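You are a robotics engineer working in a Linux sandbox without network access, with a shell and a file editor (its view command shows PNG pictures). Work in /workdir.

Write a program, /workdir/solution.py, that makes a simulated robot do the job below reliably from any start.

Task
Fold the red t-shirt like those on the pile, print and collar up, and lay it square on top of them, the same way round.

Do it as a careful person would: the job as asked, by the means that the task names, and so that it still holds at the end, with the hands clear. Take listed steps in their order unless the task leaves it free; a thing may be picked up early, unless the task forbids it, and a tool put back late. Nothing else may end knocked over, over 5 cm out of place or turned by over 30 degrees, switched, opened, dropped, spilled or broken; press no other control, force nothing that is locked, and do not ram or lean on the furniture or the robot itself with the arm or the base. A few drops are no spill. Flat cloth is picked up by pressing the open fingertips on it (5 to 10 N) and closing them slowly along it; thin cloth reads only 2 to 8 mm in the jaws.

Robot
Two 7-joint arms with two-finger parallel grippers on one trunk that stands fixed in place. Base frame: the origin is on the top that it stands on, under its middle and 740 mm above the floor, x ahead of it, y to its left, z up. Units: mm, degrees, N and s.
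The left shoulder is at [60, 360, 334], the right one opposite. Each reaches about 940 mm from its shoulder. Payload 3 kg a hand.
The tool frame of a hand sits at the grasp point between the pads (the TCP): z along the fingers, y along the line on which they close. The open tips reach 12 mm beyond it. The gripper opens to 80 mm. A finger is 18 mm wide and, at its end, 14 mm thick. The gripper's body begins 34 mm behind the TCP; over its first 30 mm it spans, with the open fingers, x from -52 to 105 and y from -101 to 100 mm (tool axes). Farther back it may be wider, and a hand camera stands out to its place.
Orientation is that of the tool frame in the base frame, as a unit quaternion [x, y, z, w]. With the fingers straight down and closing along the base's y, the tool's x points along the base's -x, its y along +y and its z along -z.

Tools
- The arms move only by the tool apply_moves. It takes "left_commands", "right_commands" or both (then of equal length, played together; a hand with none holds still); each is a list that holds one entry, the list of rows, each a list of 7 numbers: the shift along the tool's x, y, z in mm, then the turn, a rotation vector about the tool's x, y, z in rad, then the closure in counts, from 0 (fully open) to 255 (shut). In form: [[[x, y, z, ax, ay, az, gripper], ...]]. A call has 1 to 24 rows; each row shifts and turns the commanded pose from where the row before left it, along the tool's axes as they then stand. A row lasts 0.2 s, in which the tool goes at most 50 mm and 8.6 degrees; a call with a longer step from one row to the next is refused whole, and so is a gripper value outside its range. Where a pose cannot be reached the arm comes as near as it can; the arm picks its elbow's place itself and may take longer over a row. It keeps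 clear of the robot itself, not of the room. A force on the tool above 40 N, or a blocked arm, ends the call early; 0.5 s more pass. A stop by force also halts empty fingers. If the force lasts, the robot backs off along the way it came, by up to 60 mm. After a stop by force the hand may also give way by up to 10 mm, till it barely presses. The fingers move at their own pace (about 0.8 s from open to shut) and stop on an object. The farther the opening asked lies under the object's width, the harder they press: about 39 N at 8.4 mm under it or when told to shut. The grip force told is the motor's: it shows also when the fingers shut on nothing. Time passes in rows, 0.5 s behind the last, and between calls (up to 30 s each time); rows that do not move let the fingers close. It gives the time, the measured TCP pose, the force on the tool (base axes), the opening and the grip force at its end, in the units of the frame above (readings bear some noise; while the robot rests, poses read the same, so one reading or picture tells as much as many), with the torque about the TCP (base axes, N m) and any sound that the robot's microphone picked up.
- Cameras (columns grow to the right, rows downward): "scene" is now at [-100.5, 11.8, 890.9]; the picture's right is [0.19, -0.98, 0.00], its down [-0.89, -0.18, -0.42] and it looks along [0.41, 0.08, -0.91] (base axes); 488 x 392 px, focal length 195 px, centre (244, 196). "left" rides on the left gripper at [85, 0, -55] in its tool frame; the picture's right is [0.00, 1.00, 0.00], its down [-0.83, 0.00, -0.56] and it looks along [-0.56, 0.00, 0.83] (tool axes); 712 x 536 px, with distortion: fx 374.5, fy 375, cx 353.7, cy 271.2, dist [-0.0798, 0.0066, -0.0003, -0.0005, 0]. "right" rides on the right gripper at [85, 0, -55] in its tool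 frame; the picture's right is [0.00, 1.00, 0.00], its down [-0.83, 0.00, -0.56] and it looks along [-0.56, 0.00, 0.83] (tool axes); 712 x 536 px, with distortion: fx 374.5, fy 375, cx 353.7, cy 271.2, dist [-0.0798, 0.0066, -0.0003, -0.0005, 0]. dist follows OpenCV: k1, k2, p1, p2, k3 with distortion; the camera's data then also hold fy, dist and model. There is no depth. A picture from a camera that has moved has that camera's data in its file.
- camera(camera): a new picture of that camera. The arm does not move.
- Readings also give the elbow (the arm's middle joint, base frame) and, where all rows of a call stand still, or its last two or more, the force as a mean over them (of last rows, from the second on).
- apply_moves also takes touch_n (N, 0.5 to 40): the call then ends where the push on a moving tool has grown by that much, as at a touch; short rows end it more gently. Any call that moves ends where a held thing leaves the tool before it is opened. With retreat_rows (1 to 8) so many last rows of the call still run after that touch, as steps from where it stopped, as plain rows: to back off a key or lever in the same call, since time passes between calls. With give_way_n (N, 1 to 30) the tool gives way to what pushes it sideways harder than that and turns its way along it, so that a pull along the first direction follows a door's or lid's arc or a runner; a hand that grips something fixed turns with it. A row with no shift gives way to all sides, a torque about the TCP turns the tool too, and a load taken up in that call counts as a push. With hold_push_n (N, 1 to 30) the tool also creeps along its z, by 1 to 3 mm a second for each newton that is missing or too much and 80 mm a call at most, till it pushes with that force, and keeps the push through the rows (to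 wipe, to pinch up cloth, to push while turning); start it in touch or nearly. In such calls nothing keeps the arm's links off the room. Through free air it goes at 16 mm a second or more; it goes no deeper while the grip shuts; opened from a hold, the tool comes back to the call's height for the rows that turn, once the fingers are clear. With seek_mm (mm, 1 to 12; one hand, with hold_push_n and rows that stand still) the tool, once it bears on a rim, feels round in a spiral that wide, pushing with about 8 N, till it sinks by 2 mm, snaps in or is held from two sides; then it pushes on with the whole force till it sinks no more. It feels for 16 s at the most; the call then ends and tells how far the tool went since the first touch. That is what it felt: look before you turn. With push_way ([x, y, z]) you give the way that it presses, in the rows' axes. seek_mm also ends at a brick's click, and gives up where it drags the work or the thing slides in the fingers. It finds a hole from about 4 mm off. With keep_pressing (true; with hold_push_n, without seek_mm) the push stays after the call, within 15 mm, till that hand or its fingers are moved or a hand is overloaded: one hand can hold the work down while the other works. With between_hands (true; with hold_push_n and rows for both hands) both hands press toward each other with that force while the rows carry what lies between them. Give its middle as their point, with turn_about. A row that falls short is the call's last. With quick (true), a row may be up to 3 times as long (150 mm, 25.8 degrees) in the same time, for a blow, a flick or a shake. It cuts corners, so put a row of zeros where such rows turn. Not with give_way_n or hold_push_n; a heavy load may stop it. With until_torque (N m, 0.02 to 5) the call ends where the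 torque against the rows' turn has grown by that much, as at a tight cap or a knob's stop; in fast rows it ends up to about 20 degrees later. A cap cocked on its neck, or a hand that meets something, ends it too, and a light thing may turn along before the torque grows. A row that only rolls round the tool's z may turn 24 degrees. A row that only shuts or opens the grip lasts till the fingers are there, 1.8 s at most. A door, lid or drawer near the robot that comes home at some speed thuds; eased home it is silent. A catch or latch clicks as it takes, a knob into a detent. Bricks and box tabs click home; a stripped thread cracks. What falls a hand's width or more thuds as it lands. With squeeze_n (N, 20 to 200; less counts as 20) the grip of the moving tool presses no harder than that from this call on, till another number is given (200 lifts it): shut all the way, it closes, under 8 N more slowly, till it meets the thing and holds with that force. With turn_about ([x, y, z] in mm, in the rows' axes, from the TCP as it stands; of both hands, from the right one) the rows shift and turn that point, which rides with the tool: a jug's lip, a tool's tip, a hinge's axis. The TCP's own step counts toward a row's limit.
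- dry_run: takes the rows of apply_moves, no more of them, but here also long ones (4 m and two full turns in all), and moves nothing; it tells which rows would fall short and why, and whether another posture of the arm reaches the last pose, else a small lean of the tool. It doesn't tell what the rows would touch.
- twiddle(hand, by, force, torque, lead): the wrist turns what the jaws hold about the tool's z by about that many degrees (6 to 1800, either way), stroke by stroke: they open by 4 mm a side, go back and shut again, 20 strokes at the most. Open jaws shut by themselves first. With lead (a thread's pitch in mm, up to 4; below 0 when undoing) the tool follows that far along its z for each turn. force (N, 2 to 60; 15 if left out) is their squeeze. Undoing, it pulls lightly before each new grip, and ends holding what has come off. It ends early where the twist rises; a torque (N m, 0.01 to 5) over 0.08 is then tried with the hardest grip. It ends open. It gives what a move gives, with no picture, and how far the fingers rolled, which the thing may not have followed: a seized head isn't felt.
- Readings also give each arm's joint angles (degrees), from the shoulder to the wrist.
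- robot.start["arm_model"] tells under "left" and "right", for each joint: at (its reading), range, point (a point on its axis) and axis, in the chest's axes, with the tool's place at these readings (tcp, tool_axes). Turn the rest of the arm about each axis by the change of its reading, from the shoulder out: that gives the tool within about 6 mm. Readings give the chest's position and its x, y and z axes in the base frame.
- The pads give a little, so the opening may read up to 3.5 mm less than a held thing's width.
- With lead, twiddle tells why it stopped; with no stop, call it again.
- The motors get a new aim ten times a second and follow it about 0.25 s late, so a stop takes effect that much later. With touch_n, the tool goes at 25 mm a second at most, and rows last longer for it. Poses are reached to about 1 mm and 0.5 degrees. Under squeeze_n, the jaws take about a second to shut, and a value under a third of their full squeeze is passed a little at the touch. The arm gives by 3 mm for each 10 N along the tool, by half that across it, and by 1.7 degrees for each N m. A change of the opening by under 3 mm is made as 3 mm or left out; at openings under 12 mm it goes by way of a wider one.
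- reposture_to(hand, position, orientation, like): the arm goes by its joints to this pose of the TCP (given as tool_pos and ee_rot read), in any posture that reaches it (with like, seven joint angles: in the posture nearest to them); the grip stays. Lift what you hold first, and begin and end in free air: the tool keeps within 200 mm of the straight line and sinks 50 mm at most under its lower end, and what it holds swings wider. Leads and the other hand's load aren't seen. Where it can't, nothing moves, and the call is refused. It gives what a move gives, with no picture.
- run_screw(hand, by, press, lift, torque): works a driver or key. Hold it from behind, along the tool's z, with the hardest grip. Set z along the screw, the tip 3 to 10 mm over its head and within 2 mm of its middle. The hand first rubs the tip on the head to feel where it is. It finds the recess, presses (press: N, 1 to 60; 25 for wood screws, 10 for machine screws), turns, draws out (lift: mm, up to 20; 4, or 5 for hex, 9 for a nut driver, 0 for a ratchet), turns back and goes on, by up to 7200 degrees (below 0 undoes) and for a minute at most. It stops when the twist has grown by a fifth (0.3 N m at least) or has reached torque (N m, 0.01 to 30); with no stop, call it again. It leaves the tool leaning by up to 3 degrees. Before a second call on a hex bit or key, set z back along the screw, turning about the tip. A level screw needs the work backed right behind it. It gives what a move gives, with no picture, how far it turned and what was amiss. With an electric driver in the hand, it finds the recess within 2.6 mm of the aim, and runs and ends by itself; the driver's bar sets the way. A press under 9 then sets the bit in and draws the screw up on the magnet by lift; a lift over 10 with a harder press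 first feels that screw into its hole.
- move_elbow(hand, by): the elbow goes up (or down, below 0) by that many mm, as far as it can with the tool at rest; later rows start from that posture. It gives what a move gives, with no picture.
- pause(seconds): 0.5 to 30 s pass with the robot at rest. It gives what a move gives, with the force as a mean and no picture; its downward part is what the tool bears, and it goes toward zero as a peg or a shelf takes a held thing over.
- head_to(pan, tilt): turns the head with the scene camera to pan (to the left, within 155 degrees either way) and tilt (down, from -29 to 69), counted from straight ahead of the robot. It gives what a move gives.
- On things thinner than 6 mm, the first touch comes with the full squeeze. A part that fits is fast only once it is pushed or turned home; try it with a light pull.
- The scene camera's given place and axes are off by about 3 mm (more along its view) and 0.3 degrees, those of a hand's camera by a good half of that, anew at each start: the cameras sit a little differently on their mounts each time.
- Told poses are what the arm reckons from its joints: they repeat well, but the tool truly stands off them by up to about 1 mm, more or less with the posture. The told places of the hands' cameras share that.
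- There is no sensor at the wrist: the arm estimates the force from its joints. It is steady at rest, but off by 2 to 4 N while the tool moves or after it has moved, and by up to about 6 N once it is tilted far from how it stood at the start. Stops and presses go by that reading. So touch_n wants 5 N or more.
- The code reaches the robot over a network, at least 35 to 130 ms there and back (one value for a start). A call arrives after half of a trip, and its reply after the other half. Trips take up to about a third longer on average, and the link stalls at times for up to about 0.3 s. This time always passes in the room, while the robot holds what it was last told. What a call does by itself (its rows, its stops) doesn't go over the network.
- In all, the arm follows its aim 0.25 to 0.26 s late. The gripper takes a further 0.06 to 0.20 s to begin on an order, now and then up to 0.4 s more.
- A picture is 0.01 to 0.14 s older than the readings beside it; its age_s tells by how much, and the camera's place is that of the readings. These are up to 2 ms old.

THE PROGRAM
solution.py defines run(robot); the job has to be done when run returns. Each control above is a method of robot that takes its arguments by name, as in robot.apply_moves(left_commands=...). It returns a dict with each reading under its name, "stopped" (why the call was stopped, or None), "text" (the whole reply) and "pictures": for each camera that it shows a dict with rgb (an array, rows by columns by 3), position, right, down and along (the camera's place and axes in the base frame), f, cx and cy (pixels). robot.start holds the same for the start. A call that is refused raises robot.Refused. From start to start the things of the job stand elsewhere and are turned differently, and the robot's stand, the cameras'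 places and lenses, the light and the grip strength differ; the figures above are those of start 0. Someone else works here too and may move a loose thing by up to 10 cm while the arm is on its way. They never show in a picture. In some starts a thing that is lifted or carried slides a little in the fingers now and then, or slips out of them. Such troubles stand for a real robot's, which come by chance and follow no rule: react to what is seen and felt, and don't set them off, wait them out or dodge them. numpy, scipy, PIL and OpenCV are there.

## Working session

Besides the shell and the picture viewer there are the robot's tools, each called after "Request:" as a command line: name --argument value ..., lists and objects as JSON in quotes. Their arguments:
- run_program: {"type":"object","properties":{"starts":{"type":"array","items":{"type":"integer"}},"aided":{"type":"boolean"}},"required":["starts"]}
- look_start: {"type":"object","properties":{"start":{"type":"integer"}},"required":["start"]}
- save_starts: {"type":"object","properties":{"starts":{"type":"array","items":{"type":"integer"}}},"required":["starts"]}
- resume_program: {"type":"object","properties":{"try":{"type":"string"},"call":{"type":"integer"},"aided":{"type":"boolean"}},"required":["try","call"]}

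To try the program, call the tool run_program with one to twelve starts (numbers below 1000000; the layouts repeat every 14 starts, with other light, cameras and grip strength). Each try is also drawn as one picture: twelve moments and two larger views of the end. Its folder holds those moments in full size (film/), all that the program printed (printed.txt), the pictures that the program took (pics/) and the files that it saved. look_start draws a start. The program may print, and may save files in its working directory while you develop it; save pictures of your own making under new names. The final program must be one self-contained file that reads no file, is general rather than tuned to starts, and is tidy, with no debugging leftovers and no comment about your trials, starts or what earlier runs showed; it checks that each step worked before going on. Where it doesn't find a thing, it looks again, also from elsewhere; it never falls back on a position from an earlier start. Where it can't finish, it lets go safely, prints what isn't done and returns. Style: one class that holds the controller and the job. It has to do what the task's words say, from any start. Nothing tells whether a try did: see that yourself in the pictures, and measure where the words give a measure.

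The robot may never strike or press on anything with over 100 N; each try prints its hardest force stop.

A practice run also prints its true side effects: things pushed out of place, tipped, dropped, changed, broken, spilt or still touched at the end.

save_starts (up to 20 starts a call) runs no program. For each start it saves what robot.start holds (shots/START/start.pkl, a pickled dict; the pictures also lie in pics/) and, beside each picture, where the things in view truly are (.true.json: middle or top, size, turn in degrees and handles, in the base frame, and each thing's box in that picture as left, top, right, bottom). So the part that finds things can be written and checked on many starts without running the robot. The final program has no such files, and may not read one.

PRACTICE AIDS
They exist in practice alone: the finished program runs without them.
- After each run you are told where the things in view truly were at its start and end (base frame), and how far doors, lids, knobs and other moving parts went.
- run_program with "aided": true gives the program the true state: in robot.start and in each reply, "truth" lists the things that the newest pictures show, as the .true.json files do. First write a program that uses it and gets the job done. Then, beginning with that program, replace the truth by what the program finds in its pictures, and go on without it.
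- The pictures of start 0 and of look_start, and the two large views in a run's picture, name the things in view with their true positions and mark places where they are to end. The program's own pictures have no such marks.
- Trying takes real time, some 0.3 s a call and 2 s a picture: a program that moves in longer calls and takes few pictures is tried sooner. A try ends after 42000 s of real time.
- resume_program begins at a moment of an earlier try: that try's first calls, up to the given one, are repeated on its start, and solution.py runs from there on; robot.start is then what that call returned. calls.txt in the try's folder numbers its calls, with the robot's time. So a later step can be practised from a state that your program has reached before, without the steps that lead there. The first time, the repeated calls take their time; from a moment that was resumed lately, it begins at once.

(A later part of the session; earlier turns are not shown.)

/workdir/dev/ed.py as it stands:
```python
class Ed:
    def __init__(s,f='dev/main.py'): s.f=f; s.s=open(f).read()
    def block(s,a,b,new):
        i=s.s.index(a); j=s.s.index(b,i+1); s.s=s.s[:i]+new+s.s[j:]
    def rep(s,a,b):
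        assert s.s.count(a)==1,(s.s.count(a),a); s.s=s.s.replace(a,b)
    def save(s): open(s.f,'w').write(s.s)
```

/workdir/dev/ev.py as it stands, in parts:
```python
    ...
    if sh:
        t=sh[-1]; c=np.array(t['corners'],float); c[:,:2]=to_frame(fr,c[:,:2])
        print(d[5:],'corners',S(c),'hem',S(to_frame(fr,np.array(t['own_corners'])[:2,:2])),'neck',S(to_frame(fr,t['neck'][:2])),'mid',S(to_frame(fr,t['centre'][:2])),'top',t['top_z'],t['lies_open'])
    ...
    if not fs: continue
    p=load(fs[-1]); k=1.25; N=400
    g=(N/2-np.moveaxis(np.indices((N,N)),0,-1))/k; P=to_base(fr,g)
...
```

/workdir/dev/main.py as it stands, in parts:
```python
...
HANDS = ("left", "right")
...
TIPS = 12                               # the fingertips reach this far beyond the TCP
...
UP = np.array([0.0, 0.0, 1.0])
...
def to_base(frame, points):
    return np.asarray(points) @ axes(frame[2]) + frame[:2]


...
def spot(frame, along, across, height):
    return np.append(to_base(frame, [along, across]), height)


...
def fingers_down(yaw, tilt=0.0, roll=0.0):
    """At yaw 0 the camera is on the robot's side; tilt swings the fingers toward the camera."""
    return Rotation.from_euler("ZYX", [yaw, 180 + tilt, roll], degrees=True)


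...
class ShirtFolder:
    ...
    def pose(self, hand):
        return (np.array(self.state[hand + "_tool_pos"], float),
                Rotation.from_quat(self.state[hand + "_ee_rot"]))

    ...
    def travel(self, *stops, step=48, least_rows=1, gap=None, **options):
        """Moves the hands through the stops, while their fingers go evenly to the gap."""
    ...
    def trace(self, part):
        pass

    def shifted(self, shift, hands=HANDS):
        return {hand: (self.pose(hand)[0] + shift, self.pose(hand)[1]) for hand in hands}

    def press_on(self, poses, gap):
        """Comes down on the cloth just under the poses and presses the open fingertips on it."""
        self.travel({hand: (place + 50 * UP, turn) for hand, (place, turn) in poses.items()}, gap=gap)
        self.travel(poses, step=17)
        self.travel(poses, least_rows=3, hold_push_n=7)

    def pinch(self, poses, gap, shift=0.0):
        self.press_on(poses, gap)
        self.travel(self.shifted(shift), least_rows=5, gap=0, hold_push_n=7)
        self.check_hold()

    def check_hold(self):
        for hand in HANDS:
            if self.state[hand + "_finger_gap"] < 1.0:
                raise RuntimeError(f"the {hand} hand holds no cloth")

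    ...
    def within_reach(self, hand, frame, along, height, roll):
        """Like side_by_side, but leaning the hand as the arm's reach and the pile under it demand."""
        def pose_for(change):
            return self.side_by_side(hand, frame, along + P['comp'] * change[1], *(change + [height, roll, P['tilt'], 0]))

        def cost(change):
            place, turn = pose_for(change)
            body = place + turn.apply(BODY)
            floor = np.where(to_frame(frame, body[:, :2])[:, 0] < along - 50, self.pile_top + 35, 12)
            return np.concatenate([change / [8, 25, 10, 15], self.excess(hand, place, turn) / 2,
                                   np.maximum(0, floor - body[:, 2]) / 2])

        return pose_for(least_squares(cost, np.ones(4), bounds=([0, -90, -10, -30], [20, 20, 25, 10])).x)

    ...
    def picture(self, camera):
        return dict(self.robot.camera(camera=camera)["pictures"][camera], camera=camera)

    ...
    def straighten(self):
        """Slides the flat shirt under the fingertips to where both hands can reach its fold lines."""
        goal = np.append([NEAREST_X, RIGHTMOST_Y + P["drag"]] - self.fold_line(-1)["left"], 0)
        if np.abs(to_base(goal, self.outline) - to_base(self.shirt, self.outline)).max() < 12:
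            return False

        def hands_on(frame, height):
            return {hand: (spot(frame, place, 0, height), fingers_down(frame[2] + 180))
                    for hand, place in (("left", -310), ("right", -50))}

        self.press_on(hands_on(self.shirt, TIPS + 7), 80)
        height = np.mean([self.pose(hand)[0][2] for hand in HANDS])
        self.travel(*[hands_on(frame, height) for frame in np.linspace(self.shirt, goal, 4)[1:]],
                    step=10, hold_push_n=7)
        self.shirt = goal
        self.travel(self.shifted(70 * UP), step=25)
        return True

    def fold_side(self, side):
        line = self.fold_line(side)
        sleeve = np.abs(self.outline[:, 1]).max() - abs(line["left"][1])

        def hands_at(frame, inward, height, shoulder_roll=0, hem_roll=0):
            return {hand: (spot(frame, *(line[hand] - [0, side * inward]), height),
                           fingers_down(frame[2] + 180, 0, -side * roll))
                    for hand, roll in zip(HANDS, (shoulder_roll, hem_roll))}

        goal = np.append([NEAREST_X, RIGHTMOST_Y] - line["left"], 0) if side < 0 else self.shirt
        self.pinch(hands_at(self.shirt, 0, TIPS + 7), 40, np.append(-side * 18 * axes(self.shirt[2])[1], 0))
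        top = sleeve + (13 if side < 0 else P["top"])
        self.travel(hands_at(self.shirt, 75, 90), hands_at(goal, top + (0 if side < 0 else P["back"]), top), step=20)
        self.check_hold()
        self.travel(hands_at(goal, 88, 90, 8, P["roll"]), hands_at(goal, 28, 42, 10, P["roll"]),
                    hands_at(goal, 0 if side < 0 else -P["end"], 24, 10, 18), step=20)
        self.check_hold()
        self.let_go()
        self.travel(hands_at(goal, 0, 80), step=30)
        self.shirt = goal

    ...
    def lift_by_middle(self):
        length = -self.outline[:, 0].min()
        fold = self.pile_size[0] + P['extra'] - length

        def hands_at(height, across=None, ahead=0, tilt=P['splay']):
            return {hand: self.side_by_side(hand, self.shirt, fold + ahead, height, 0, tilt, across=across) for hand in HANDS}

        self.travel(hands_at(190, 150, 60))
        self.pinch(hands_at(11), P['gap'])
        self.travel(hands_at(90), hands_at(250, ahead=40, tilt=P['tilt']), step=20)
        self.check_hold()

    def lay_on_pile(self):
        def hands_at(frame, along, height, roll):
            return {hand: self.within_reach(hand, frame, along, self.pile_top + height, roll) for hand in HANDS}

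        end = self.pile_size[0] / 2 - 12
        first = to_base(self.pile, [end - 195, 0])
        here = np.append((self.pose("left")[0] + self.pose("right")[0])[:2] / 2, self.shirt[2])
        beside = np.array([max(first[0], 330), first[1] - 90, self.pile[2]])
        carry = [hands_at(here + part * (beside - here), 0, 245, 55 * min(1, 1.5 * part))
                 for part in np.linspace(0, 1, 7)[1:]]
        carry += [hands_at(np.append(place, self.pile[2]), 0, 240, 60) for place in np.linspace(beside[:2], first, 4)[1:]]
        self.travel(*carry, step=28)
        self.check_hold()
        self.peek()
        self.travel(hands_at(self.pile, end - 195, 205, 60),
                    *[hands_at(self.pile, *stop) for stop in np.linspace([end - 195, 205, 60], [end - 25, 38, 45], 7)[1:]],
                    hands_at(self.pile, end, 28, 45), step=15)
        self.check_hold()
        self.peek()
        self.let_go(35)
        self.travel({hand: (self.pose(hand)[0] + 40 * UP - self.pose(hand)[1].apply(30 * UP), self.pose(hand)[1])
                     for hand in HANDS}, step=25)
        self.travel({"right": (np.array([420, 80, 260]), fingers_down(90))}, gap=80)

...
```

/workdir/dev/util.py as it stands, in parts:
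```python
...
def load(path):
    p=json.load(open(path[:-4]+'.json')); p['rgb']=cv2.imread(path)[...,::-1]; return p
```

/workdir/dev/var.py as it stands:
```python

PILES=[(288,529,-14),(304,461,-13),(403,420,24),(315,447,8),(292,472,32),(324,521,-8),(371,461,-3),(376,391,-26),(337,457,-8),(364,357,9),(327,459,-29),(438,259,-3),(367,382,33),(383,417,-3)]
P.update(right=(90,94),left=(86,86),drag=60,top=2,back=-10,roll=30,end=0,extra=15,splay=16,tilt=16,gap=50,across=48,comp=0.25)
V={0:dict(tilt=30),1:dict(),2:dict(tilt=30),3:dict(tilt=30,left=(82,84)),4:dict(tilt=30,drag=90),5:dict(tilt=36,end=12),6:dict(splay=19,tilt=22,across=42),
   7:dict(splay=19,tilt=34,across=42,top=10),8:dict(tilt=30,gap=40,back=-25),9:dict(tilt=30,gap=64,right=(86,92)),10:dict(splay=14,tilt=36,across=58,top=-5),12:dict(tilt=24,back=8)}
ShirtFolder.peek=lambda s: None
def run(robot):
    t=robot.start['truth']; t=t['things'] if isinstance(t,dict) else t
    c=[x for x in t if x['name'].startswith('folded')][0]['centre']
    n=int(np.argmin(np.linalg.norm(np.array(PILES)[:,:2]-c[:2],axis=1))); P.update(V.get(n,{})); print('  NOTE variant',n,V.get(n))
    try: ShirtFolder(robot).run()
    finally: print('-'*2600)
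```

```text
-----------------------------------------------------------------------------------------------------------------------------------------------------------------------------------------------------------------------------------------------------------------------------------------------------------------------------------------------------------------------------------------------------------------------------------------------------------------------------------------------------------------------------------------------------------------------------------------------------------------------------------------------------------------------------------------------------------------------------------------------------------------------------------------------------------------------------------------------------------------------------------------------------------------------------------------------------------------------------------------------------------------------------------------------------------------------------------------------------------------------------------------------------------------------------------------------------------------------------------------------------------------------------------------------------------------------------------------------------------------------------------------------------------------------------------------------------------------------------------
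Traceback (most recent call last):
  File "solution.py", line 573, in run
    try: ShirtFolder(robot).run()
         ~~~~~~~~~~~~~~~~~~~~~~^^
  File "solution.py", line 511, in run
    if self.straighten():
       ~~~~~~~~~~~~~~~^^
  File "solution.py", line 423, in straighten
    self.travel(*[hands_on(frame, height) for frame in np.linspace(self.shirt, goal, 4)[1:]],
    ~~~~~~~~~~~^^^^^^^^^^^^^^^^^^^^^^^^^^^^^^^^^^^^^^^^^^^^^^^^^^^^^^^^^^^^^^^^^^^^^^^^^^^^^^
  File "solution.py", line 144, in travel
    raise RuntimeError(f"a move was stopped ({self.state['stopped']})")
RuntimeError: a move was stopped (stopped in row 1 (left hand): the force on the tool passed its limit at 48 N (the readings are from after the stop); the commanded pose is now the measured one)

start 7: the program ran to its end; ended at 103 s after 50 calls; force stops 0; side effects: none; picture: runs/018_start7/film.png
truly, at the start (base frame, mm): red t-shirt middle [272.0, 2.0, 2.0], its own corners (two of the hem, then the upper outer ends) [[499.0, -170.0, 2.0], [507.0, 163.0, 2.0], [163.0, 257.0, 3.0], [152.0, -247.0, 3.0]], the middle of its top edge [69.0, 7.0, 2.0], 100% lying open; folded red t-shirt middle [376.0, 391.0, 52.0], turned 64.0 degrees; folded red t-shirt middle [378.0, 395.0, 31.0], turned 65.0 degrees; folded red t-shirt middle [371.0, 391.0, 10.0], turned 63.0 degrees
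truly, at the end (base frame, mm): red t-shirt middle [388.0, 381.0, 78.0], its own corners (two of the hem, then the upper outer ends) [[316.0, 417.0, 69.0], [327.0, 428.0, 71.0], [323.0, 371.0, 82.0], [347.0, 408.0, 75.0]], the middle of its top edge [293.0, 438.0, 64.0], 28% lying open; folded red t-shirt middle [376.0, 391.0, 52.0], turned 64.0 degrees; folded red t-shirt middle [378.0, 395.0, 31.0], turned 65.0 degrees; folded red t-shirt middle [371.0, 391.0, 10.0], turned 63.0 degrees
------------------------------------------------------------------------------------------------------------------------------------------------------------------------------------------------------------------------------------------------------------------------------------------------------------------------------------------------------------------------------------------------------------------------------------------------------------------------------------------------------------------------------------------------------------------------------------------------------------------------------------------------------------------------------------------------------------------------------------------------------------------------------------------------------------------------------------------------------------------------------------------------------------------------------------------------------------------------------------------------------------------------------------------------------------------------------------------------------------------------------------------------------------------------------------------------------------------------------------------------------------------------------------------------------------------------------------------------------------------------------------------------------------------------------------------------------------------------------------------------------------------------------------------------------------------------------------------------------------------------------------------------------------------------------------------------------------------------------------------------------------------------------------------------------------------------------------------------------------------------------------------------------------------------------------------------------------------------------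---------------------------------------------------------------------------------------------------------------------------------------------------------------------------------------------------------------------------------------------------------------------------------------------------------------------------------------------------------------------------------------------------------------------------------------------------------------------------------------------------------------------------------------------------------------------------------------------------------------------

start 8: the program ran to its end; ended at 109 s after 51 calls; force stops 0; side effects: none; picture: runs/018_start8/film.png
truly, at the start (base frame, mm): red t-shirt middle [289.0, -25.0, 2.0], its own corners (two of the hem, then the upper outer ends) [[523.0, -188.0, 2.0], [518.0, 145.0, 2.0], [170.0, 225.0, 3.0], [178.0, -279.0, 3.0]], the middle of its top edge [86.0, -28.0, 2.0], 100% lying open; folded red t-shirt middle [337.0, 457.0, 52.0], turned 82.0 degrees; folded red t-shirt middle [335.0, 469.0, 31.0], turned 83.0 degrees; folded red t-shirt middle [329.0, 466.0, 10.0], turned 80.0 degrees
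truly, at the end (base frame, mm): red t-shirt middle [340.0, 462.0, 77.0], its own corners (two of the hem, then the upper outer ends) [[253.0, 438.0, 74.0], [257.0, 499.0, 67.0], [279.0, 429.0, 82.0], [275.0, 488.0, 78.0]], the middle of its top edge [228.0, 492.0, 63.0], 29% lying open; folded red t-shirt middle [337.0, 457.0, 52.0], turned 82.0 degrees; folded red t-shirt middle [335.0, 469.0, 31.0], turned 83.0 degrees; folded red t-shirt middle [329.0, 466.0, 10.0], turned 80.0 degrees
------------------------------------------------------------------------------------------------------------------------------------------------------------------------------------------------------------------------------------------------------------------------------------------------------------------------------------------------------------------------------------------------------------------------------------------------------------------------------------------------------------------------------------------------------------------------------------------------------------------------------------------------------------------------------------------------------------------------------------------------------------------------------------------------------------------------------------------------------------------------------------------------------------------------------------------------------------------------------------------------------------------------------------------------------------------------------------------------------------------------------------------------------------------------------------------------------------------------------------------------------------------------------------------------------------------------------------------------------------------------------------------------------------------------------------------------------------------------------------------------------------------------------------------------------------------------------------------------------------------------------------------------------------------------------------------------------------------------------------------------------------------------------------------------------------------------------------------------------------------------------------------------------------------------------------------------------------------------------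---------------------------------------------------------------------------------------------------------------------------------------------------------------------------------------------------------------------------------------------------------------------------------------------------------------------------------------------------------------------------------------------------------------------------------------------------------------------------------------------------------------------------------------------------------------------------------------------------------------------

start 9: the program ran to its end; ended at 106 s after 49 calls; force stops 0; side effects: none; picture: runs/018_start9/film.png
truly, at the start (base frame, mm): red t-shirt middle [276.0, -40.0, 2.0], its own corners (two of the hem, then the upper outer ends) [[548.0, -128.0, 2.0], [446.0, 189.0, 2.0], [92.0, 166.0, 2.0], [244.0, -315.0, 3.0]], the middle of its top edge [83.0, -102.0, 2.0], 100% lying open; folded red t-shirt middle [364.0, 357.0, 52.0], turned 99.0 degrees; folded red t-shirt middle [358.0, 358.0, 31.0], turned 100.0 degrees; folded red t-shirt middle [353.0, 351.0, 10.0], turned 97.0 degrees
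truly, at the end (base frame, mm): red t-shirt middle [381.0, 357.0, 78.0], its own corners (two of the hem, then the upper outer ends) [[300.0, 304.0, 67.0], [302.0, 353.0, 74.0], [345.0, 304.0, 84.0], [345.0, 357.0, 72.0]], the middle of its top edge [276.0, 328.0, 64.0], 26% lying open; folded red t-shirt middle [364.0, 357.0, 52.0], turned 99.0 degrees; folded red t-shirt middle [358.0, 358.0, 31.0], turned 100.0 degrees; folded red t-shirt middle [353.0, 351.0, 10.0], turned 97.0 degrees
-----------------------------------------------------------------------------------------------------------------------------------------------------------------------------------------------------------------------------------------------------------------------------------------------------------------------------------------------------------------------------------------------------------------------------------------------------------------------------------------------------------------------------------------------------------------------------------------------------------------------------------------------------------------------------------------------------------------------------------------------------------------------------------------------------------------------------------------------------------------------------------------------------------------------------------------------------------------------------------------------------------------------------------------------------------------------------------------------------------------------------------------------------------------------------------------------------------------------------------------------------------------------------------------------------------------------------------------------------------------------------------------------------------------------------------------------------------------------------------------------------------------------------------------------------------------------------------------------------------------------------------------------------------------------------------------------------------------------------------------------------------------------------------------------------------------------------------------------------------------------------------------------------------------------------------------------------------------------------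----------------------------------------------------------------------------------------------------------------------------------------------------------------------------------------------------------------------------------------------------------------------------------------------------------------------------------------------------------------------------------------------------------------------------------------------------------------------------------------------------------------------------------------------------------------------------------------------------------------------

start 10: the program ran to its end; ended at 113 s after 51 calls; force stops 0; side effects: none; picture: runs/018_start10/film.png
truly, at the start (base frame, mm): red t-shirt middle [288.0, -27.0, 2.0], its own corners (two of the hem, then the upper outer ends) [[558.0, -118.0, 2.0], [461.0, 200.0, 2.0], [105.0, 181.0, 3.0], [253.0, -302.0, 3.0]], the middle of its top edge [94.0, -86.0, 2.0], 100% lying open; folded red t-shirt middle [327.0, 459.0, 52.0], turned 61.0 degrees; folded red t-shirt middle [329.0, 463.0, 31.0], turned 62.0 degrees; folded red t-shirt middle [322.0, 460.0, 10.0], turned 59.0 degrees
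truly, at the end (base frame, mm): red t-shirt middle [333.0, 451.0, 75.0], its own corners (two of the hem, then the upper outer ends) [[244.0, 477.0, 72.0], [280.0, 499.0, 81.0], [275.0, 448.0, 87.0], [274.0, 490.0, 73.0]], the middle of its top edge [241.0, 509.0, 64.0], 29% lying open; folded red t-shirt middle [327.0, 459.0, 52.0], turned 61.0 degrees; folded red t-shirt middle [329.0, 463.0, 31.0], turned 62.0 degrees; folded red t-shirt middle [322.0, 460.0, 10.0], turned 59.0 degrees
------------------------------------------------------------------------------------------------------------------------------------------------------------------------------------------------------------------------------------------------------------------------------------------------------------------------------------------------------------------------------------------------------------------------------------------------------------------------------------------------------------------------------------------------------------------------------------------------------------------------------------------------------------------------------------------------------------------------------------------------------------------------------------------------------------------------------------------------------------------------------------------------------------------------------------------------------------------------------------------------------------------------------------------------------------------------------------------------------------------------------------------------------------------------------------------------------------------------------------------------------------------------------------------------------------------------------------------------------------------------------------------------------------------------------------------------------------------------------------------------------------------------------------------------------------------------------------------------------------------------------------------------------------------------------------------------------------------------------------------------------------------------------------------------------------------------------------------------------------------------------------------------------------------------------------------------------------------------------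---------------------------------------------------------------------------------------------------------------------------------------------------------------------------------------------------------------------------------------------------------------------------------------------------------------------------------------------------------------------------------------------------------------------------------------------------------------------------------------------------------------------------------------------------------------------------------------------------------------------

start 12: the program ran to its end; ended at 104 s after 49 calls; force stops 0; side effects: none; picture: runs/018_start12/film.png
truly, at the start (base frame, mm): red t-shirt middle [280.0, -14.0, 2.0], its own corners (two of the hem, then the upper outer ends) [[549.0, -108.0, 2.0], [455.0, 212.0, 2.0], [98.0, 196.0, 2.0], [242.0, -288.0, 3.0]], the middle of its top edge [86.0, -71.0, 2.0], 100% lying open; folded red t-shirt middle [367.0, 382.0, 52.0], turned 123.0 degrees; folded red t-shirt middle [361.0, 390.0, 31.0], turned 124.0 degrees; folded red t-shirt middle [360.0, 382.0, 10.0], turned 121.0 degrees
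truly, at the end (base frame, mm): red t-shirt middle [371.0, 390.0, 78.0], its own corners (two of the hem, then the upper outer ends) [[310.0, 339.0, 70.0], [296.0, 362.0, 68.0], [349.0, 323.0, 88.0], [347.0, 355.0, 80.0]], the middle of its top edge [269.0, 332.0, 64.0], 28% lying open; folded red t-shirt middle [367.0, 382.0, 52.0], turned 123.0 degrees; folded red t-shirt middle [361.0, 390.0, 31.0], turned 124.0 degrees; folded red t-shirt middle [360.0, 382.0, 10.0], turned 121.0 degrees
---------------------------------------------------------------------------------------------------------------------------------------------------------------------------------------------------------------------------------------------------------------------------------------------------------------------------------------------------------------------------------------------------------------------------------------------------------------------------------------------------------------------------------------------------------------------------------------------------------------------------------------------------------------------------------------------------------------------------------------------------------------------------------------------------------------------------------------------------------------------------------------------------------------------------------------------------------------------------------------------------------------------------------------------------------------------------------------------------------------------------------------------------------------------------------------------------------------------------------------------------------------------------------------------------------------------------------------------------------------------------------------------------------------------------------------------------------------------------------------------------------------------------------------------------------------------------------------------------------------------------------------------------------------------------------------------------------------------------------------------------------------------------------------------------------------------------------------------------------------------------------------------------------------------------------------------------------------------------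------------------------------------------------------------------------------------------------------------------------------------------------------------------------------------------------------------------------------------------------------------------------------------------------------------------------------------------------------------------------------------------------------------------------------------------------------------------------------------------------------------------------------------------------------------------------------------------------------------------------
```

```bash
cd /workdir; python3 dev/ev.py 018
```

```text
018_start0 corners [[106,82,75],[-91,104,67],[-88,-99,74],[100,-84,84]] hem [[-96,-78],[-74,2]] neck [-95,12] mid [8,-2] top 98 0.28
018_start1 corners [[113,83,84],[-102,94,82],[-82,-112,58],[108,-83,88]] hem [[-78,-56],[-81,38]] neck [-106,4] mid [9,-4] top 98 0.3
018_start2 corners [[93,-88,94],[104,82,80],[-97,104,72],[-86,-117,72]] hem [[-85,-55],[-72,18]] neck [-109,5] mid [4,-6] top 103 0.3
018_start3 corners [[100,-84,83],[101,83,77],[-101,83,71],[-89,-90,77]] hem [[-78,-15],[-80,27]] neck [-101,10] mid [8,-5] top 108 0.25
018_start4 corners [[100,-79,96],[108,78,91],[-97,105,69],[-101,-79,69]] hem [[-66,-24],[-58,21]] neck [-111,8] mid [9,3] top 107 0.28
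018_start5 corners [[107,83,78],[-95,94,73],[-78,-105,65],[107,-88,80]] hem [[-59,-20],[-58,7]] neck [-95,-11] mid [16,-3] top 103 0.28
018_start6 corners [[209,-590,2],[185,-258,2],[-167,-197,3],[-130,-701,3]] hem [[209,-590],[185,-258]] neck [-237,-455] mid [-34,-440] top 9 1.0
018_start7 corners [[111,82,75],[-89,92,79],[-92,-93,68],[108,-95,81]] hem [[-65,-3],[-60,12]] neck [-95,6] mid [15,-4] top 104 0.28
018_start8 corners [[103,86,80],[-99,108,62],[-95,-98,68],[101,-81,87]] hem [[-81,-31],[-85,30]] neck [-113,19] mid [2,5] top 100 0.29
018_start9 corners [[110,-85,76],[108,89,82],[-103,72,73],[-80,-88,74]] hem [[-72,-42],[-62,6]] neck [-91,-15] mid [17,-3] top 109 0.26
018_start10 corners [[107,83,73],[-97,89,83],[-76,-110,54],[106,-86,76]] hem [[-81,-24],[-60,12]] neck [-99,2] mid [9,-4] top 101 0.29
018_start12 corners [[96,-83,90],[109,88,86],[-102,101,65],[-101,-82,70]] hem [[-71,-5],[-70,22]] neck [-109,11] mid [8,5] top 103 0.28
```

View /tmp/e.png

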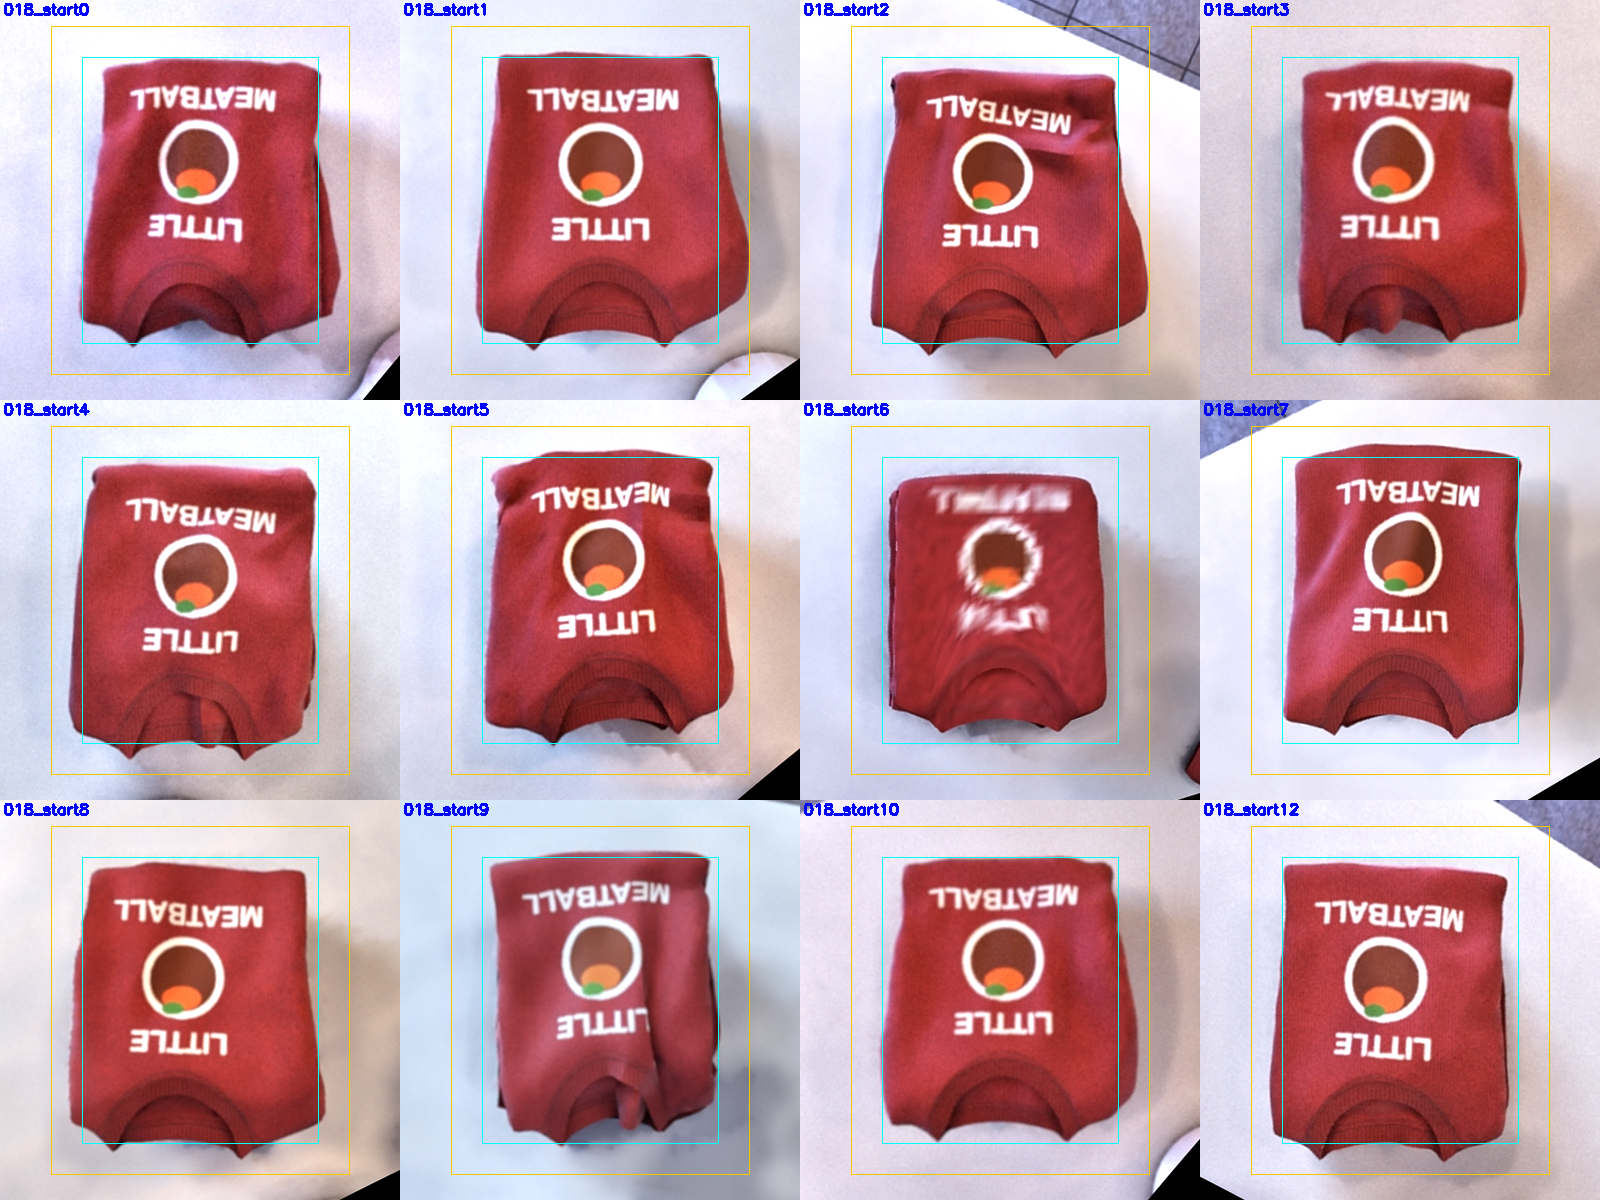

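```bash
cd /workdir; grep -E "press_on|straighten" runs/018_start6/printed.txt | head -4 | cut -c1-200; cat > dev/strip.py <<'E'
import sys,glob,ast,re,numpy as np
for d in [d for a in sys.argv[1:] for d in sorted(glob.glob(f'runs/{a}*'),key=lambda d:int(d.split('start')[1]))]:
    L=open(d+'/printed.txt').read().splitlines(); out=[d[9:]]; t=None
    for l in L:
        if l.startswith('   truth') and "'red t-shirt'" in l: t=ast.literal_eval(l[l.index('{'):])
        if 'NOTE strip' in l or 'guess=' in l:
            n=t['neck'][1]; c=np.array(t['corners']); o=np.array(t['own_corners'])
            out.append(f"| n{n} hem{(c[:2,1]-n).tolist()} sh{(c[[3,2],1]-n).tolist()} flap{(o[:2,1]-n).tolist()} slv{(o[[3,2],1]-n).tolist()} z{t['top_z']}".replace(', ',','))
            if 'strip' in l: out.append(re.sub(r' +',' ',re.search(r'widths=\[.*?\]',l)[0][6:]+re.search(r'design=.*',l)[0][14:]))
        if 'lift_by_middle' in l: g=re.findall(r' g([\d.]+)',l)
    print(*out,*g)
E
python3 dev/strip.py 018; for d in runs/018*; do awk '/pinch|press_on:15[4-9]|straighten/{gsub(/[\[]/,"",$1); printf "%s %.1f; ", substr($3,1,2), $1-p} /^\[/{t=$1; gsub(/[\[]/,"",t); p=t} END{print ""}' $d/printed.txt; done | head -5
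```

```text
[19.1 18s] press_on:154 l: [232,23,69] F[-2,-2,-2] g80.1 j[71,9,-7,159,6,12,-120] ex111 | r: [493,28,70] F[0,0,0] g80.1 j[28,31,13,120,-13,31,-130] ex255 | 
[20.3 20s] press_on:155 l: [234,23,19] F[-1,-3,-2] g80.1 j[66,20,-1,156,10,4,-124] ex136 | r: [494,28,19] F[1,0,0] g80.1 j[29,38,12,117,-16,26,-129] ex277 | 
[21.6 31s] press_on:156 l: [234,22,16] OFF[0,-1,-4],0 F[1,-2,3] g80.1 j[67,21,-2,156,9,3,-123] ex136 | r: [494,27,14] OFF[0,0,-5],1 F[1,-1,7] g80.1 j[30,38,11,118,-16,25,-128] ex277 | 
[22.2 42s] straighten:423 l: [234,22,15] OFF[-20,42,0],1 F[0,-2,1] g80.1 j[67,21,-2,156,9,3,-123] ex136 | r: [494,27,15] OFF[-20,47,0],1 F[1,-2,3] g80.1 j[30,38,11,118,-16,26,-128] ex277 | stopped in 
start0 | n-97 hem[-87,176] sh[-84,254] flap[-42,176] slv[37,254] z22 | n-84 hem[-93,90] sh[-87,86] flap[-38,32] slv[50,-43] z25 =[169.2 173.8 178.4] 2.5] yaw=0.71 6.1 5.8
start1 | n-94 hem[-88,163] sh[-90,252] flap[-31,163] slv[45,252] z24 | n-86 hem[-92,85] sh[-88,86] flap[-22,27] slv[59,-37] z23 =[176.7 175. 173.4] -1.8] yaw=-0.11 8.4 6.4
start2 | n-98 hem[-85,167] sh[-84,252] flap[-23,167] slv[42,252] z23 | n-88 hem[-82,104] sh[-87,96] flap[-11,36] slv[60,-44] z24 =[178.6 176.2 173.8] -1.5] yaw=-0.25 6.8 7.0
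start3 | n-91 hem[-89,171] sh[-93,253] flap[-32,171] slv[36,253] z23 | n-77 hem[-87,87] sh[-93,76] flap[-20,12] slv[55,-41] z25 =[165. 168.6 172.1] 5.5] yaw=-1.1 6.1 6.5
start4 | n-99 hem[-87,167] sh[-83,253] flap[-24,167] slv[57,253] z21 | n-88 hem[-88,92] sh[-86,82] flap[-18,29] slv[66,-51] z25 =[177.9 176.2 174.5] -5.3] yaw=0.98 7.1 6.1
start5 | n-98 hem[-85,168] sh[-84,252] flap[-22,168] slv[42,252] z22 | n-86 hem[-79,104] sh[-85,94] flap[-14,42] slv[59,-41] z24 =[180.8 179.4 178.1] -1. ] yaw=-0.61 6.1 8.7
start6 6.1 8.7
start7 | n-100 hem[-83,168] sh[-87,253] flap[-24,168] slv[44,253] z22 | n-89 hem[-88,95] sh[-87,76] flap[-16,33] slv[59,-50] z25 =[180.3 178.7 177. ] -5. ] yaw=-0.02 7.2 6.8
start8 | n-96 hem[-84,175] sh[-84,255] flap[-27,175] slv[54,255] z22 | n-78 hem[-92,90] sh[-89,84] flap[-21,34] slv[60,-32] z23 =[174.6 174.4 174.1] -1.4] yaw=0.68 5.9 8.2
start9 | n-99 hem[-84,177] sh[-84,253] flap[-49,177] slv[34,253] z28 | n-82 hem[-102,84] sh[-87,84] flap[-46,18] slv[59,-43] z24 =[167.1 173.7 180.2] -0.2] yaw=0.81 7.3 7.3
start10 | n-98 hem[-82,178] sh[-84,255] flap[-26,178] slv[59,255] z21 | n-87 hem[-82,92] sh[-87,85] flap[-13,23] slv[64,-22] z24 =[173.5 173.6 173.7] -1.5] yaw=0.73 6.6 6.0
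start12 | n-95 hem[-84,175] sh[-85,255] flap[-29,175] slv[52,255] z21 | n-83 hem[-89,91] sh[-84,87] flap[-27,30] slv[69,-42] z24 =[168.4 173.4 178.4] -0.5] yaw=0.38 8.6 7.2
pr 2.7; pr 3.9; pr 5.0; st 8.0; st 9.3; pr 3.1; pr 4.3; pr 5.4; pi 7.5; pr 2.7; pr 3.8; pr 5.0; pi 6.6; pr 2.5; pr 3.6; pr 4.8; pi 7.5; 
pr 2.8; pr 4.1; pr 5.4; st 7.2; st 8.5; pr 3.0; pr 4.4; pr 5.6; pi 7.3; pr 3.3; pr 4.5; pr 6.2; pi 7.8; pr 3.6; pr 4.8; pr 6.0; pi 13.4; 
pr 5.0; pr 7.1; pr 8.2; st 10.6; st 11.8; pr 3.8; pr 5.0; pr 6.2; pi 8.4; pr 3.2; pr 5.0; pr 6.1; pi 7.7; pr 1.7; pr 2.9; pr 4.1; pi 12.4; 
pr 2.9; pr 4.2; pr 5.6; st 8.0; st 9.2; pr 3.0; pr 4.2; pr 5.5; pi 7.7; pr 4.1; pr 5.3; pr 7.0; pi 9.1; pr 1.5; pr 2.8; pr 4.0; pi 11.4; 
pr 2.6; pr 3.8; pr 5.1; st 7.1; st 8.4; pr 3.2; pr 4.4; pr 5.6; pi 7.3; pr 3.2; pr 4.4; pr 6.2; pi 7.8; pr 2.7; pr 3.9; pr 5.2; pi 8.2; 
```

```bash
cd /workdir; tail -3 runs/018_start6/calls.txt | cut -c1-400; cat > dev/e3.py <<'E'

def run(robot):
    s=ShirtFolder(robot); s.gap={h:80 for h in HANDS}
    print(robot.start['text'][:1500])
    def T(*a,**k):
        try: s.travel(*a,**k)
        except RuntimeError as e: pass
    s.state=robot.pause(seconds=0.5); s.trace([s.shifted(0.0)])
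    print([s.state[h+'_tool_pos'] for h in HANDS])
    T(s.shifted(np.array([20,-42,0])),step=8,hold_push_n=7)
    print(s.state['text'][:300])
    T(s.shifted(np.array([-10,21,0])),step=4,hold_push_n=5)
    T(s.shifted(np.array([10,-21,0])),step=8)
    s.picture('scene')
E
cat dev/main.py dev/hooks.py dev/e3.py > solution.py
```

```text
12 20.3 s apply_moves
13 21.6 s apply_moves
14 22.2 s apply_moves
```

Request:
resume_program --try "runs/018_start6" --call 13 --aided true

```text
start 6: the program ran to its end; ended at 27 s after 5 calls; force stops 1, the hardest at 48 N; side effects: kids tee is still touched; picture: runs/019_start6/film.png
truly, at the start (base frame, mm): red t-shirt middle [314.0, 23.0, 2.0], its own corners (two of the hem, then the upper outer ends) [[549.0, -139.0, 2.0], [542.0, 194.0, 2.0], [194.0, 273.0, 3.0], [205.0, -232.0, 3.0]], the middle of its top edge [111.0, 19.0, 2.0], 100% lying open; folded red t-shirt middle [371.0, 461.0, 52.0], turned 87.0 degrees; folded red t-shirt middle [367.0, 469.0, 31.0], turned 88.0 degrees; folded red t-shirt middle [362.0, 465.0, 10.0], turned 86.0 degrees
truly, at the end (base frame, mm): red t-shirt middle [333.0, -18.0, 2.0], its own corners (two of the hem, then the upper outer ends) [[568.0, -180.0, 2.0], [562.0, 152.0, 2.0], [213.0, 231.0, 2.0], [223.0, -269.0, 2.0]], the middle of its top edge [131.0, -23.0, 2.0], 100% lying open
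ints allow a turn about the tool's z of: [140.0, -290.0]
right joints allow a turn about the tool's z of: [290.0, -110.0]
chest position: [-0.2, 0.0, 333.9]
chest axes: [[1.0, 0.0, 0.0003], [0.0, 1.0, -0.0002], [-0.0003, 0.0002, 1.0]]
head pan, tilt: [9.4, 65.9]
[22.2 21s] <module>:75 l: [234,23,15] F[0,-2,1] g80.1 j[67,21,-2,156,9,3,-123] ex136 | r: [494,27,15] F[1,-2,3] g80.1 j[30,38,11,118,-16,26,-128] ex277 | stopped (left hand): the force on the tool passed its limit at 48 N (the readings are from after the stop); the commanded pose is now the measured one
time: 22.2
left_tool_pos: [233.9, 22.7, 15.2]
left_ee_rot: [1.0, 0.007, 0.003, 0.0]
left_ft_force: [-0.3, -1.9, 0.7]
left_mean force: [-2.34, 2.14, 22.95]
left_ft_torque: [0.32, -0.16, -0.05]
left_finger_gap: 80.1
left_grip_force: 0.1
left_joint angles: [67.3, 20.6, -2.2, 156.3, 9.1, 3.0, -123.1]
left_elbow: [136.0, 187.0, 600.9]
right_tool_pos: [494.2, 27.0, 15.0]
right_ee_rot: [1.0, 0.008, 0.003, -0.001]
right_ft_force: [1.1, -1.5, 2.9]
right_mean force: [2.29, -1.57, 7.42]
right_ft_torque: [-0.02, 0.16, 0.21]
right_finger_gap: 80.1
right_grip_force: 0.0
right_joint angles: [29.5, 38.0, 11.0, 117.6, -16.3, 25.5, -128.0]
right_elbow: [277.1, -219.0, 533.0]
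chest position: [-0.1, 0.0, 333.9]
chest axes: [[1.0, 0.0, 0.0001], [0.0, 1.0, 0.0], [-0.0001, 0.0, 1.0]]
head pan, tilt: [9.4, 65.9]
stops so far: 1, the hardest at 48 N
stopped (left hand): the force on the tool passed its limit at 
[[233.9, 22.7, 15.2], [494.2, 27.0, 15.0]]
[24.1 33s] T:568 l: [254,-20,14] F[-2,1,9] g80.1 j[68,24,-3,148,8,8,-122] ex141 | r: [514,-15,14] F[0,2,6] g79.9 j[25,37,11,120,-17,24,-132] ex285 | 
time: 24.1
left_tool_pos: [253.9, -19.5, 14.5]
left_ee_rot: [1.0, 0.007, 0.003, 0.0]
left_ft_force: [-1.8, 0.7, 8.6]
left_ft_torque: [0.31, -0.02, 0.0]
left_finger_gap: 80.1
left_grip_force: 0.2
left_joint angles: [67.9, 23.8, -3.3, 148.2, 7.5, 8.0, -121.6]
left_elbow: [141.0, 174.1, 590.1]
right_to
[25.9 46s] T:568 l: [244,0,15] F[1,-3,5] g79.9 j[67,22,-3,152,7,5,-122] ex139 | r: [506,5,14] F[2,-1,4] g80.1 j[27,38,11,119,-17,25,-130] ex282 | 
[27.2 55s] T:568 l: [254,-19,15] F[-2,0,6] g80.1 j[68,24,-3,148,7,8,-121] ex142 | r: [514,-14,14] F[-1,2,6] g79.9 j[24,37,11,120,-17,24,-132] ex285 | 
   truth scene {'name': 'red t-shirt','centre': [333,-18,2],'corners': [[568,-180,2],[562,152,2],[213,231,2],[223,-269,2]],'top_z': 9,'own_corners': [[568,-180,2],[562,152,2],[213,231,2],[223,-269,2]],'lies_open': 1.0,'neck': [131,-23,2]}
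```

```bash
cd /workdir && python3 - <<'E'
import sys; sys.path.insert(0,'dev')
from ed import Ed
e=Ed()
e.block('    def press_on(self','    def check_hold','''    def press_on(self, poses, gap):
        """Comes down gently to the poses, which are on the cloth, and presses the fingertips on it."""
        def above(height):
            return {hand: (place + height * UP, turn) for hand, (place, turn) in poses.items()}

        self.travel(above(55), gap=gap)
        self.travel(*map(above, (35, 20, 10, 5, 3, 2, 1, 0)))
        self.travel(self.shifted(0.0, poses), least_rows=2, hold_push_n=7)

    def pinch(self, poses, gap, shift=0.0):
        self.press_on(poses, gap)
        self.travel(self.shifted(shift), least_rows=5, gap=0, hold_push_n=7)
        self.check_hold()

''')
e.rep("hands_on(self.shirt, TIPS + 7), 80","hands_on(self.shirt, TIPS + 2), 80")
e.rep("hands_at(self.shirt, 0, TIPS + 7), 40","hands_at(self.shirt, 0, TIPS + 2), 40")
e.rep("self.pinch(hands_at(11)","self.pinch(hands_at(6.5)")
e.rep("end = self.pile_size[0] / 2 - 12","end = self.pile_size[0] / 2 - 7")
e.rep("bounds=([0, -90, -10, -30]","bounds=([0, -90, 0, -30]")
e.save()
e=Ed('dev/var.py')
e.block('P.update(right','ShirtFolder.peek','''P.update(right=(92,92),left=(87,85),drag=75,top=2,back=-8,roll=30,end=0,extra=15,splay=16,tilt=16,gap=48,across=48,comp=0.15)
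A,B,C,D=dict(across=44,splay=18,tilt=18),dict(across=39,splay=20,tilt=20),dict(across=44,splay=18,tilt=27),dict(across=39,splay=20,tilt=28)
V={0:A,1:B,2:C,3:D,4:A,5:B,6:C,7:D,8:A,12:B,10:C,13:D}
def post(s):
    _inspect(s)
    def at(a,c,z,fr=None): 
        fr=s.pile if fr is None else fr
        R=fingers_down(fr[2],18); return {'left':(spot(fr,a,c,s.pile_top+z)-R.apply([0,0,12]),R)}
    for c in (28,-28):
        s.travel(at(88,c,70),at(88,c,45)); s.travel(at(88,c,22),step=6); s.travel(at(88,c,22),least_rows=2,hold_push_n=3); s.travel(at(88,c,70),step=25)
    _inspect(s)
    s.press_on(at(10,0,17),80)
    fr=np.append(to_base(s.pile,[-12,10]),s.pile[2]+5); z=s.pose('left')[0][2]-11.4-s.pile_top
    s.travel(at(10,0,z,fr),step=4,hold_push_n=7)
    _inspect(s)
_inspect=ShirtFolder.inspect; ShirtFolder.inspect=post
''')
e.rep("'-'*2600","'='*1600")
e.save()
e=Ed('dev/ev.py')
e.rep("ims=[]\n","ims=[]\nimport os; K=int(os.environ.get('K',1))\n")
e.rep("t=sh[-1]","t=sh[-K]"); e.rep("load(fs[-1])","load(fs[-K])"); e.save()
E
cat dev/main.py dev/hooks.py dev/var.py > solution.py
```

```text
(no output)
```

Request:
run_program --starts '[140,141,142,143,144,145,146,147,148,150,152,153]' --aided true

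```text
start 140: the program ran to its end; ended at 130 s after 67 calls; force stops 0; side effects: none; picture: runs/020_start140/film.png
truly, at the start (base frame, mm): red t-shirt middle [326.0, 57.0, 2.0], its own corners (two of the hem, then the upper outer ends) [[576.0, -80.0, 2.0], [536.0, 250.0, 2.0], [182.0, 294.0, 3.0], [242.0, -207.0, 3.0]], the middle of its top edge [125.0, 33.0, 2.0], 100% lying open; folded red t-shirt middle [289.0, 529.0, 52.0], turned 76.0 degrees; folded red t-shirt middle [288.0, 542.0, 31.0], turned 77.0 degrees; folded red t-shirt middle [281.0, 536.0, 10.0], turned 74.0 degrees
truly, at the end (base frame, mm): red t-shirt middle [303.0, 528.0, 74.0], its own corners (two of the hem, then the upper outer ends) [[220.0, 524.0, 71.0], [231.0, 571.0, 72.0], [231.0, 515.0, 82.0], [269.0, 536.0, 68.0]], the middle of its top edge [193.0, 548.0, 64.0], 30% lying open; folded red t-shirt middle [289.0, 529.0, 52.0], turned 76.0 degrees; folded red t-shirt middle [288.0, 542.0, 31.0], turned 77.0 degrees; folded red t-shirt middle [281.0, 536.0, 10.0], turned 74.0 degrees
00000071525574 design=[36.7 -5.6] yaw=-0.5
[123.0 954s] press_on:157 l: [301,526,141] F[1,2,4] g79.6 j[-20,-15,-10,166,-22,44,-25] ex54 | 
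[125.2 976s] press_on:158 l: [301,526,87] F[1,1,5] g79.6 j[-21,-2,-11,166,-25,32,-21] ex118 | 
[126.2 993s] press_on:159 l: [301,526,86] F[2,0,6] g79.6 j[-21,-2,-11,166,-25,32,-21] ex119 | 
[127.7 1024s] post:581 l: [292,539,86] F[1,-1,5] g79.6 j[-23,-2,-12,165,-24,32,-21] ex117 | 
[130.2 1038s] inspect:525 l: [332,561,351] F[-1,-1,2] g79.6 j[-26,-21,-9,135,-2,91,3] ex19 | 
   truth left {'name': 'red t-shirt','centre': [303,528,74],'corners': [[418,591,71],[222,650,64],[185,449,73],[377,419,87]],'top_z': 95,'own_corners': [[220,524,71],[231,571,72],[231,515,82],[269,536,68]],'lies_open': 0.3,'neck': [193,548,64]}
   truth left {'name': 'folded red t-shirt','centre': [289,529,52],'yaw': 76}
  NOTE score=0.6499999761581421 design=[30.7 -1. ] yaw=-0.5
================================================================================================================================================================================================================================================================================================================================================================================================================================================================================================================================================================================================================================================================================================================================================================================================================================================================================================================================================================================================================================================================================================================================================================================================================================================================================================================================================================================================================================================================================================================================================================================================================================================================

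start 141: the program ran to its end; ended at 124 s after 67 calls; force stops 0; side effects: none; picture: runs/020_start141/film.png
truly, at the start (base frame, mm): red t-shirt middle [312.0, -3.0, 2.0], its own corners (two of the hem, then the upper outer ends) [[565.0, -135.0, 2.0], [518.0, 195.0, 2.0], [163.0, 231.0, 2.0], [234.0, -269.0, 3.0]], the middle of its top edge [111.0, -31.0, 2.0], 100% lying open; folded red t-shirt middle [304.0, 461.0, 52.0], turned 77.0 degrees; folded red t-shirt middle [303.0, 475.0, 31.0], turned 78.0 degrees; folded red t-shirt middle [297.0, 468.0, 10.0], turned 76.0 degrees
truly, at the end (base frame, mm): red t-shirt middle [316.0, 461.0, 73.0], its own corners (two of the hem, then the upper outer ends) [[220.0, 455.0, 72.0], [235.0, 507.0, 72.0], [256.0, 428.0, 78.0], [265.0, 479.0, 75.0]], the middle of its top edge [203.0, 487.0, 64.0], 29% lying open; folded red t-shirt middle [301.0, 465.0, 52.0], turned 78.0 degrees; folded red t-shirt middle [299.0, 480.0, 31.0], turned 80.0 degrees; folded red t-shirt middle [293.0, 473.0, 10.0], turned 77.0 degrees
 77}
  NOTE score=0.8799999952316284 design=[35.2 -4.4] yaw=-1.0
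[117.6 924s] press_on:157 l: [318,458,137] F[1,2,-1] g79.9 j[-19,-15,2,167,-11,44,-19] ex58 | 
[119.8 956s] press_on:158 l: [319,458,85] F[0,-2,11] g79.9 j[-20,-3,2,167,-16,33,-15] ex122 | 
[120.8 976s] press_on:159 l: [319,458,85] F[0,-1,7] g79.9 j[-20,-3,2,167,-16,33,-15] ex122 | 
[122.3 1010s] post:581 l: [310,470,85] F[3,-3,5] g79.9 j[-22,-4,0,168,-16,33,-14] ex117 | 
[124.3 1025s] inspect:525 l: [353,481,345] F[1,0,-4] g79.9 j[-23,-25,0,140,0,90,0] ex6 | 
   truth left {'name': 'red t-shirt','centre': [316,461,73],'corners': [[433,524,80],[233,580,69],[196,396,66],[396,357,86]],'top_z': 94,'own_corners': [[220,455,72],[235,507,72],[256,428,78],[265,479,75]],'lies_open': 0.29,'neck': [203,487,64]}
   truth left {'name': 'folded red t-shirt','centre': [301,465,52],'yaw': 78}
  NOTE score=0.75 design=[27.7  2.5] yaw=0.5
==============================================================================================================================================================================================================================================================================================================================================================================================================================================================================================================================================================================================================================================================================================================================================================================================================================================================================================================================================================================================================================================================================================================================================================================================================================================================================================================================================================================================================================================================================================================================================================================================================================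==================================

start 142: the program ran to its end; ended at 124 s after 66 calls; force stops 0; side effects: none; picture: runs/020_start142/film.png
truly, at the start (base frame, mm): red t-shirt middle [282.0, -34.0, 2.0], its own corners (two of the hem, then the upper outer ends) [[530.0, -174.0, 2.0], [494.0, 157.0, 2.0], [141.0, 205.0, 3.0], [197.0, -296.0, 2.0]], the middle of its top edge [80.0, -56.0, 2.0], 100% lying open; folded red t-shirt middle [403.0, 420.0, 52.0], turned 114.0 degrees; folded red t-shirt middle [397.0, 430.0, 31.0], turned 115.0 degrees; folded red t-shirt middle [394.0, 420.0, 10.0], turned 113.0 degrees
truly, at the end (base frame, mm): red t-shirt middle [409.0, 432.0, 75.0], its own corners (two of the hem, then the upper outer ends) [[359.0, 382.0, 64.0], [327.0, 414.0, 68.0], [374.0, 367.0, 85.0], [372.0, 419.0, 77.0]], the middle of its top edge [304.0, 387.0, 64.0], 29% lying open; folded red t-shirt middle [395.0, 423.0, 52.0], turned 117.0 degrees; folded red t-shirt middle [390.0, 432.0, 31.0], turned 118.0 degrees; folded red t-shirt middle [387.0, 424.0, 10.0], turned 115.0 degrees
}
  NOTE score=0.8500000238418579 design=[32.3  0.8] yaw=-2.5
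[117.6 989s] press_on:157 l: [415,424,138] F[0,-1,-1] g79.9 j[-18,-1,6,151,6,48,9] ex133 | 
[119.8 1017s] press_on:158 l: [415,424,85] F[-2,-2,5] g79.9 j[-18,8,6,151,6,39,9] ex179 | 
[120.7 1032s] press_on:159 l: [415,424,85] F[-1,-2,7] g79.9 j[-18,8,6,151,6,39,9] ex180 | 
[122.3 1055s] post:581 l: [400,429,85] F[2,1,3] g79.9 j[-18,6,5,154,8,37,10] ex170 | 
[124.2 1064s] inspect:525 l: [456,427,347] F[2,-2,1] g79.9 j[-15,-10,5,125,0,90,-1] ex88 | 
   truth left {'name': 'red t-shirt','centre': [409,432,75],'corners': [[535,405,74],[456,550,76],[266,474,67],[356,303,70]],'top_z': 97,'own_corners': [[359,382,64],[327,414,68],[374,367,85],[372,419,77]],'lies_open': 0.29,'neck': [304,387,64]}
   truth left {'name': 'folded red t-shirt','centre': [395,423,52],'yaw': 117}
  NOTE score=0.7200000286102295 design=[21.9 11.1] yaw=-0.5
===========================================================================================================================================================================================================================================================================================================================================================================================================================================================================================================================================================================================================================================================================================================================================================================================================================================================================================================================================================================================================================================================================================================================================================================================================================================================================================================================================================================================================================================================================================================================================================================================================================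=====================================

start 143: the program ran to its end; ended at 120 s after 67 calls; force stops 0; side effects: none; picture: runs/020_start143/film.png
truly, at the start (base frame, mm): red t-shirt middle [312.0, -2.0, 2.0], its own corners (two of the hem, then the upper outer ends) [[548.0, -162.0, 2.0], [538.0, 171.0, 2.0], [190.0, 247.0, 3.0], [205.0, -258.0, 3.0]], the middle of its top edge [109.0, -8.0, 2.0], 100% lying open; folded red t-shirt middle [315.0, 447.0, 52.0], turned 98.0 degrees
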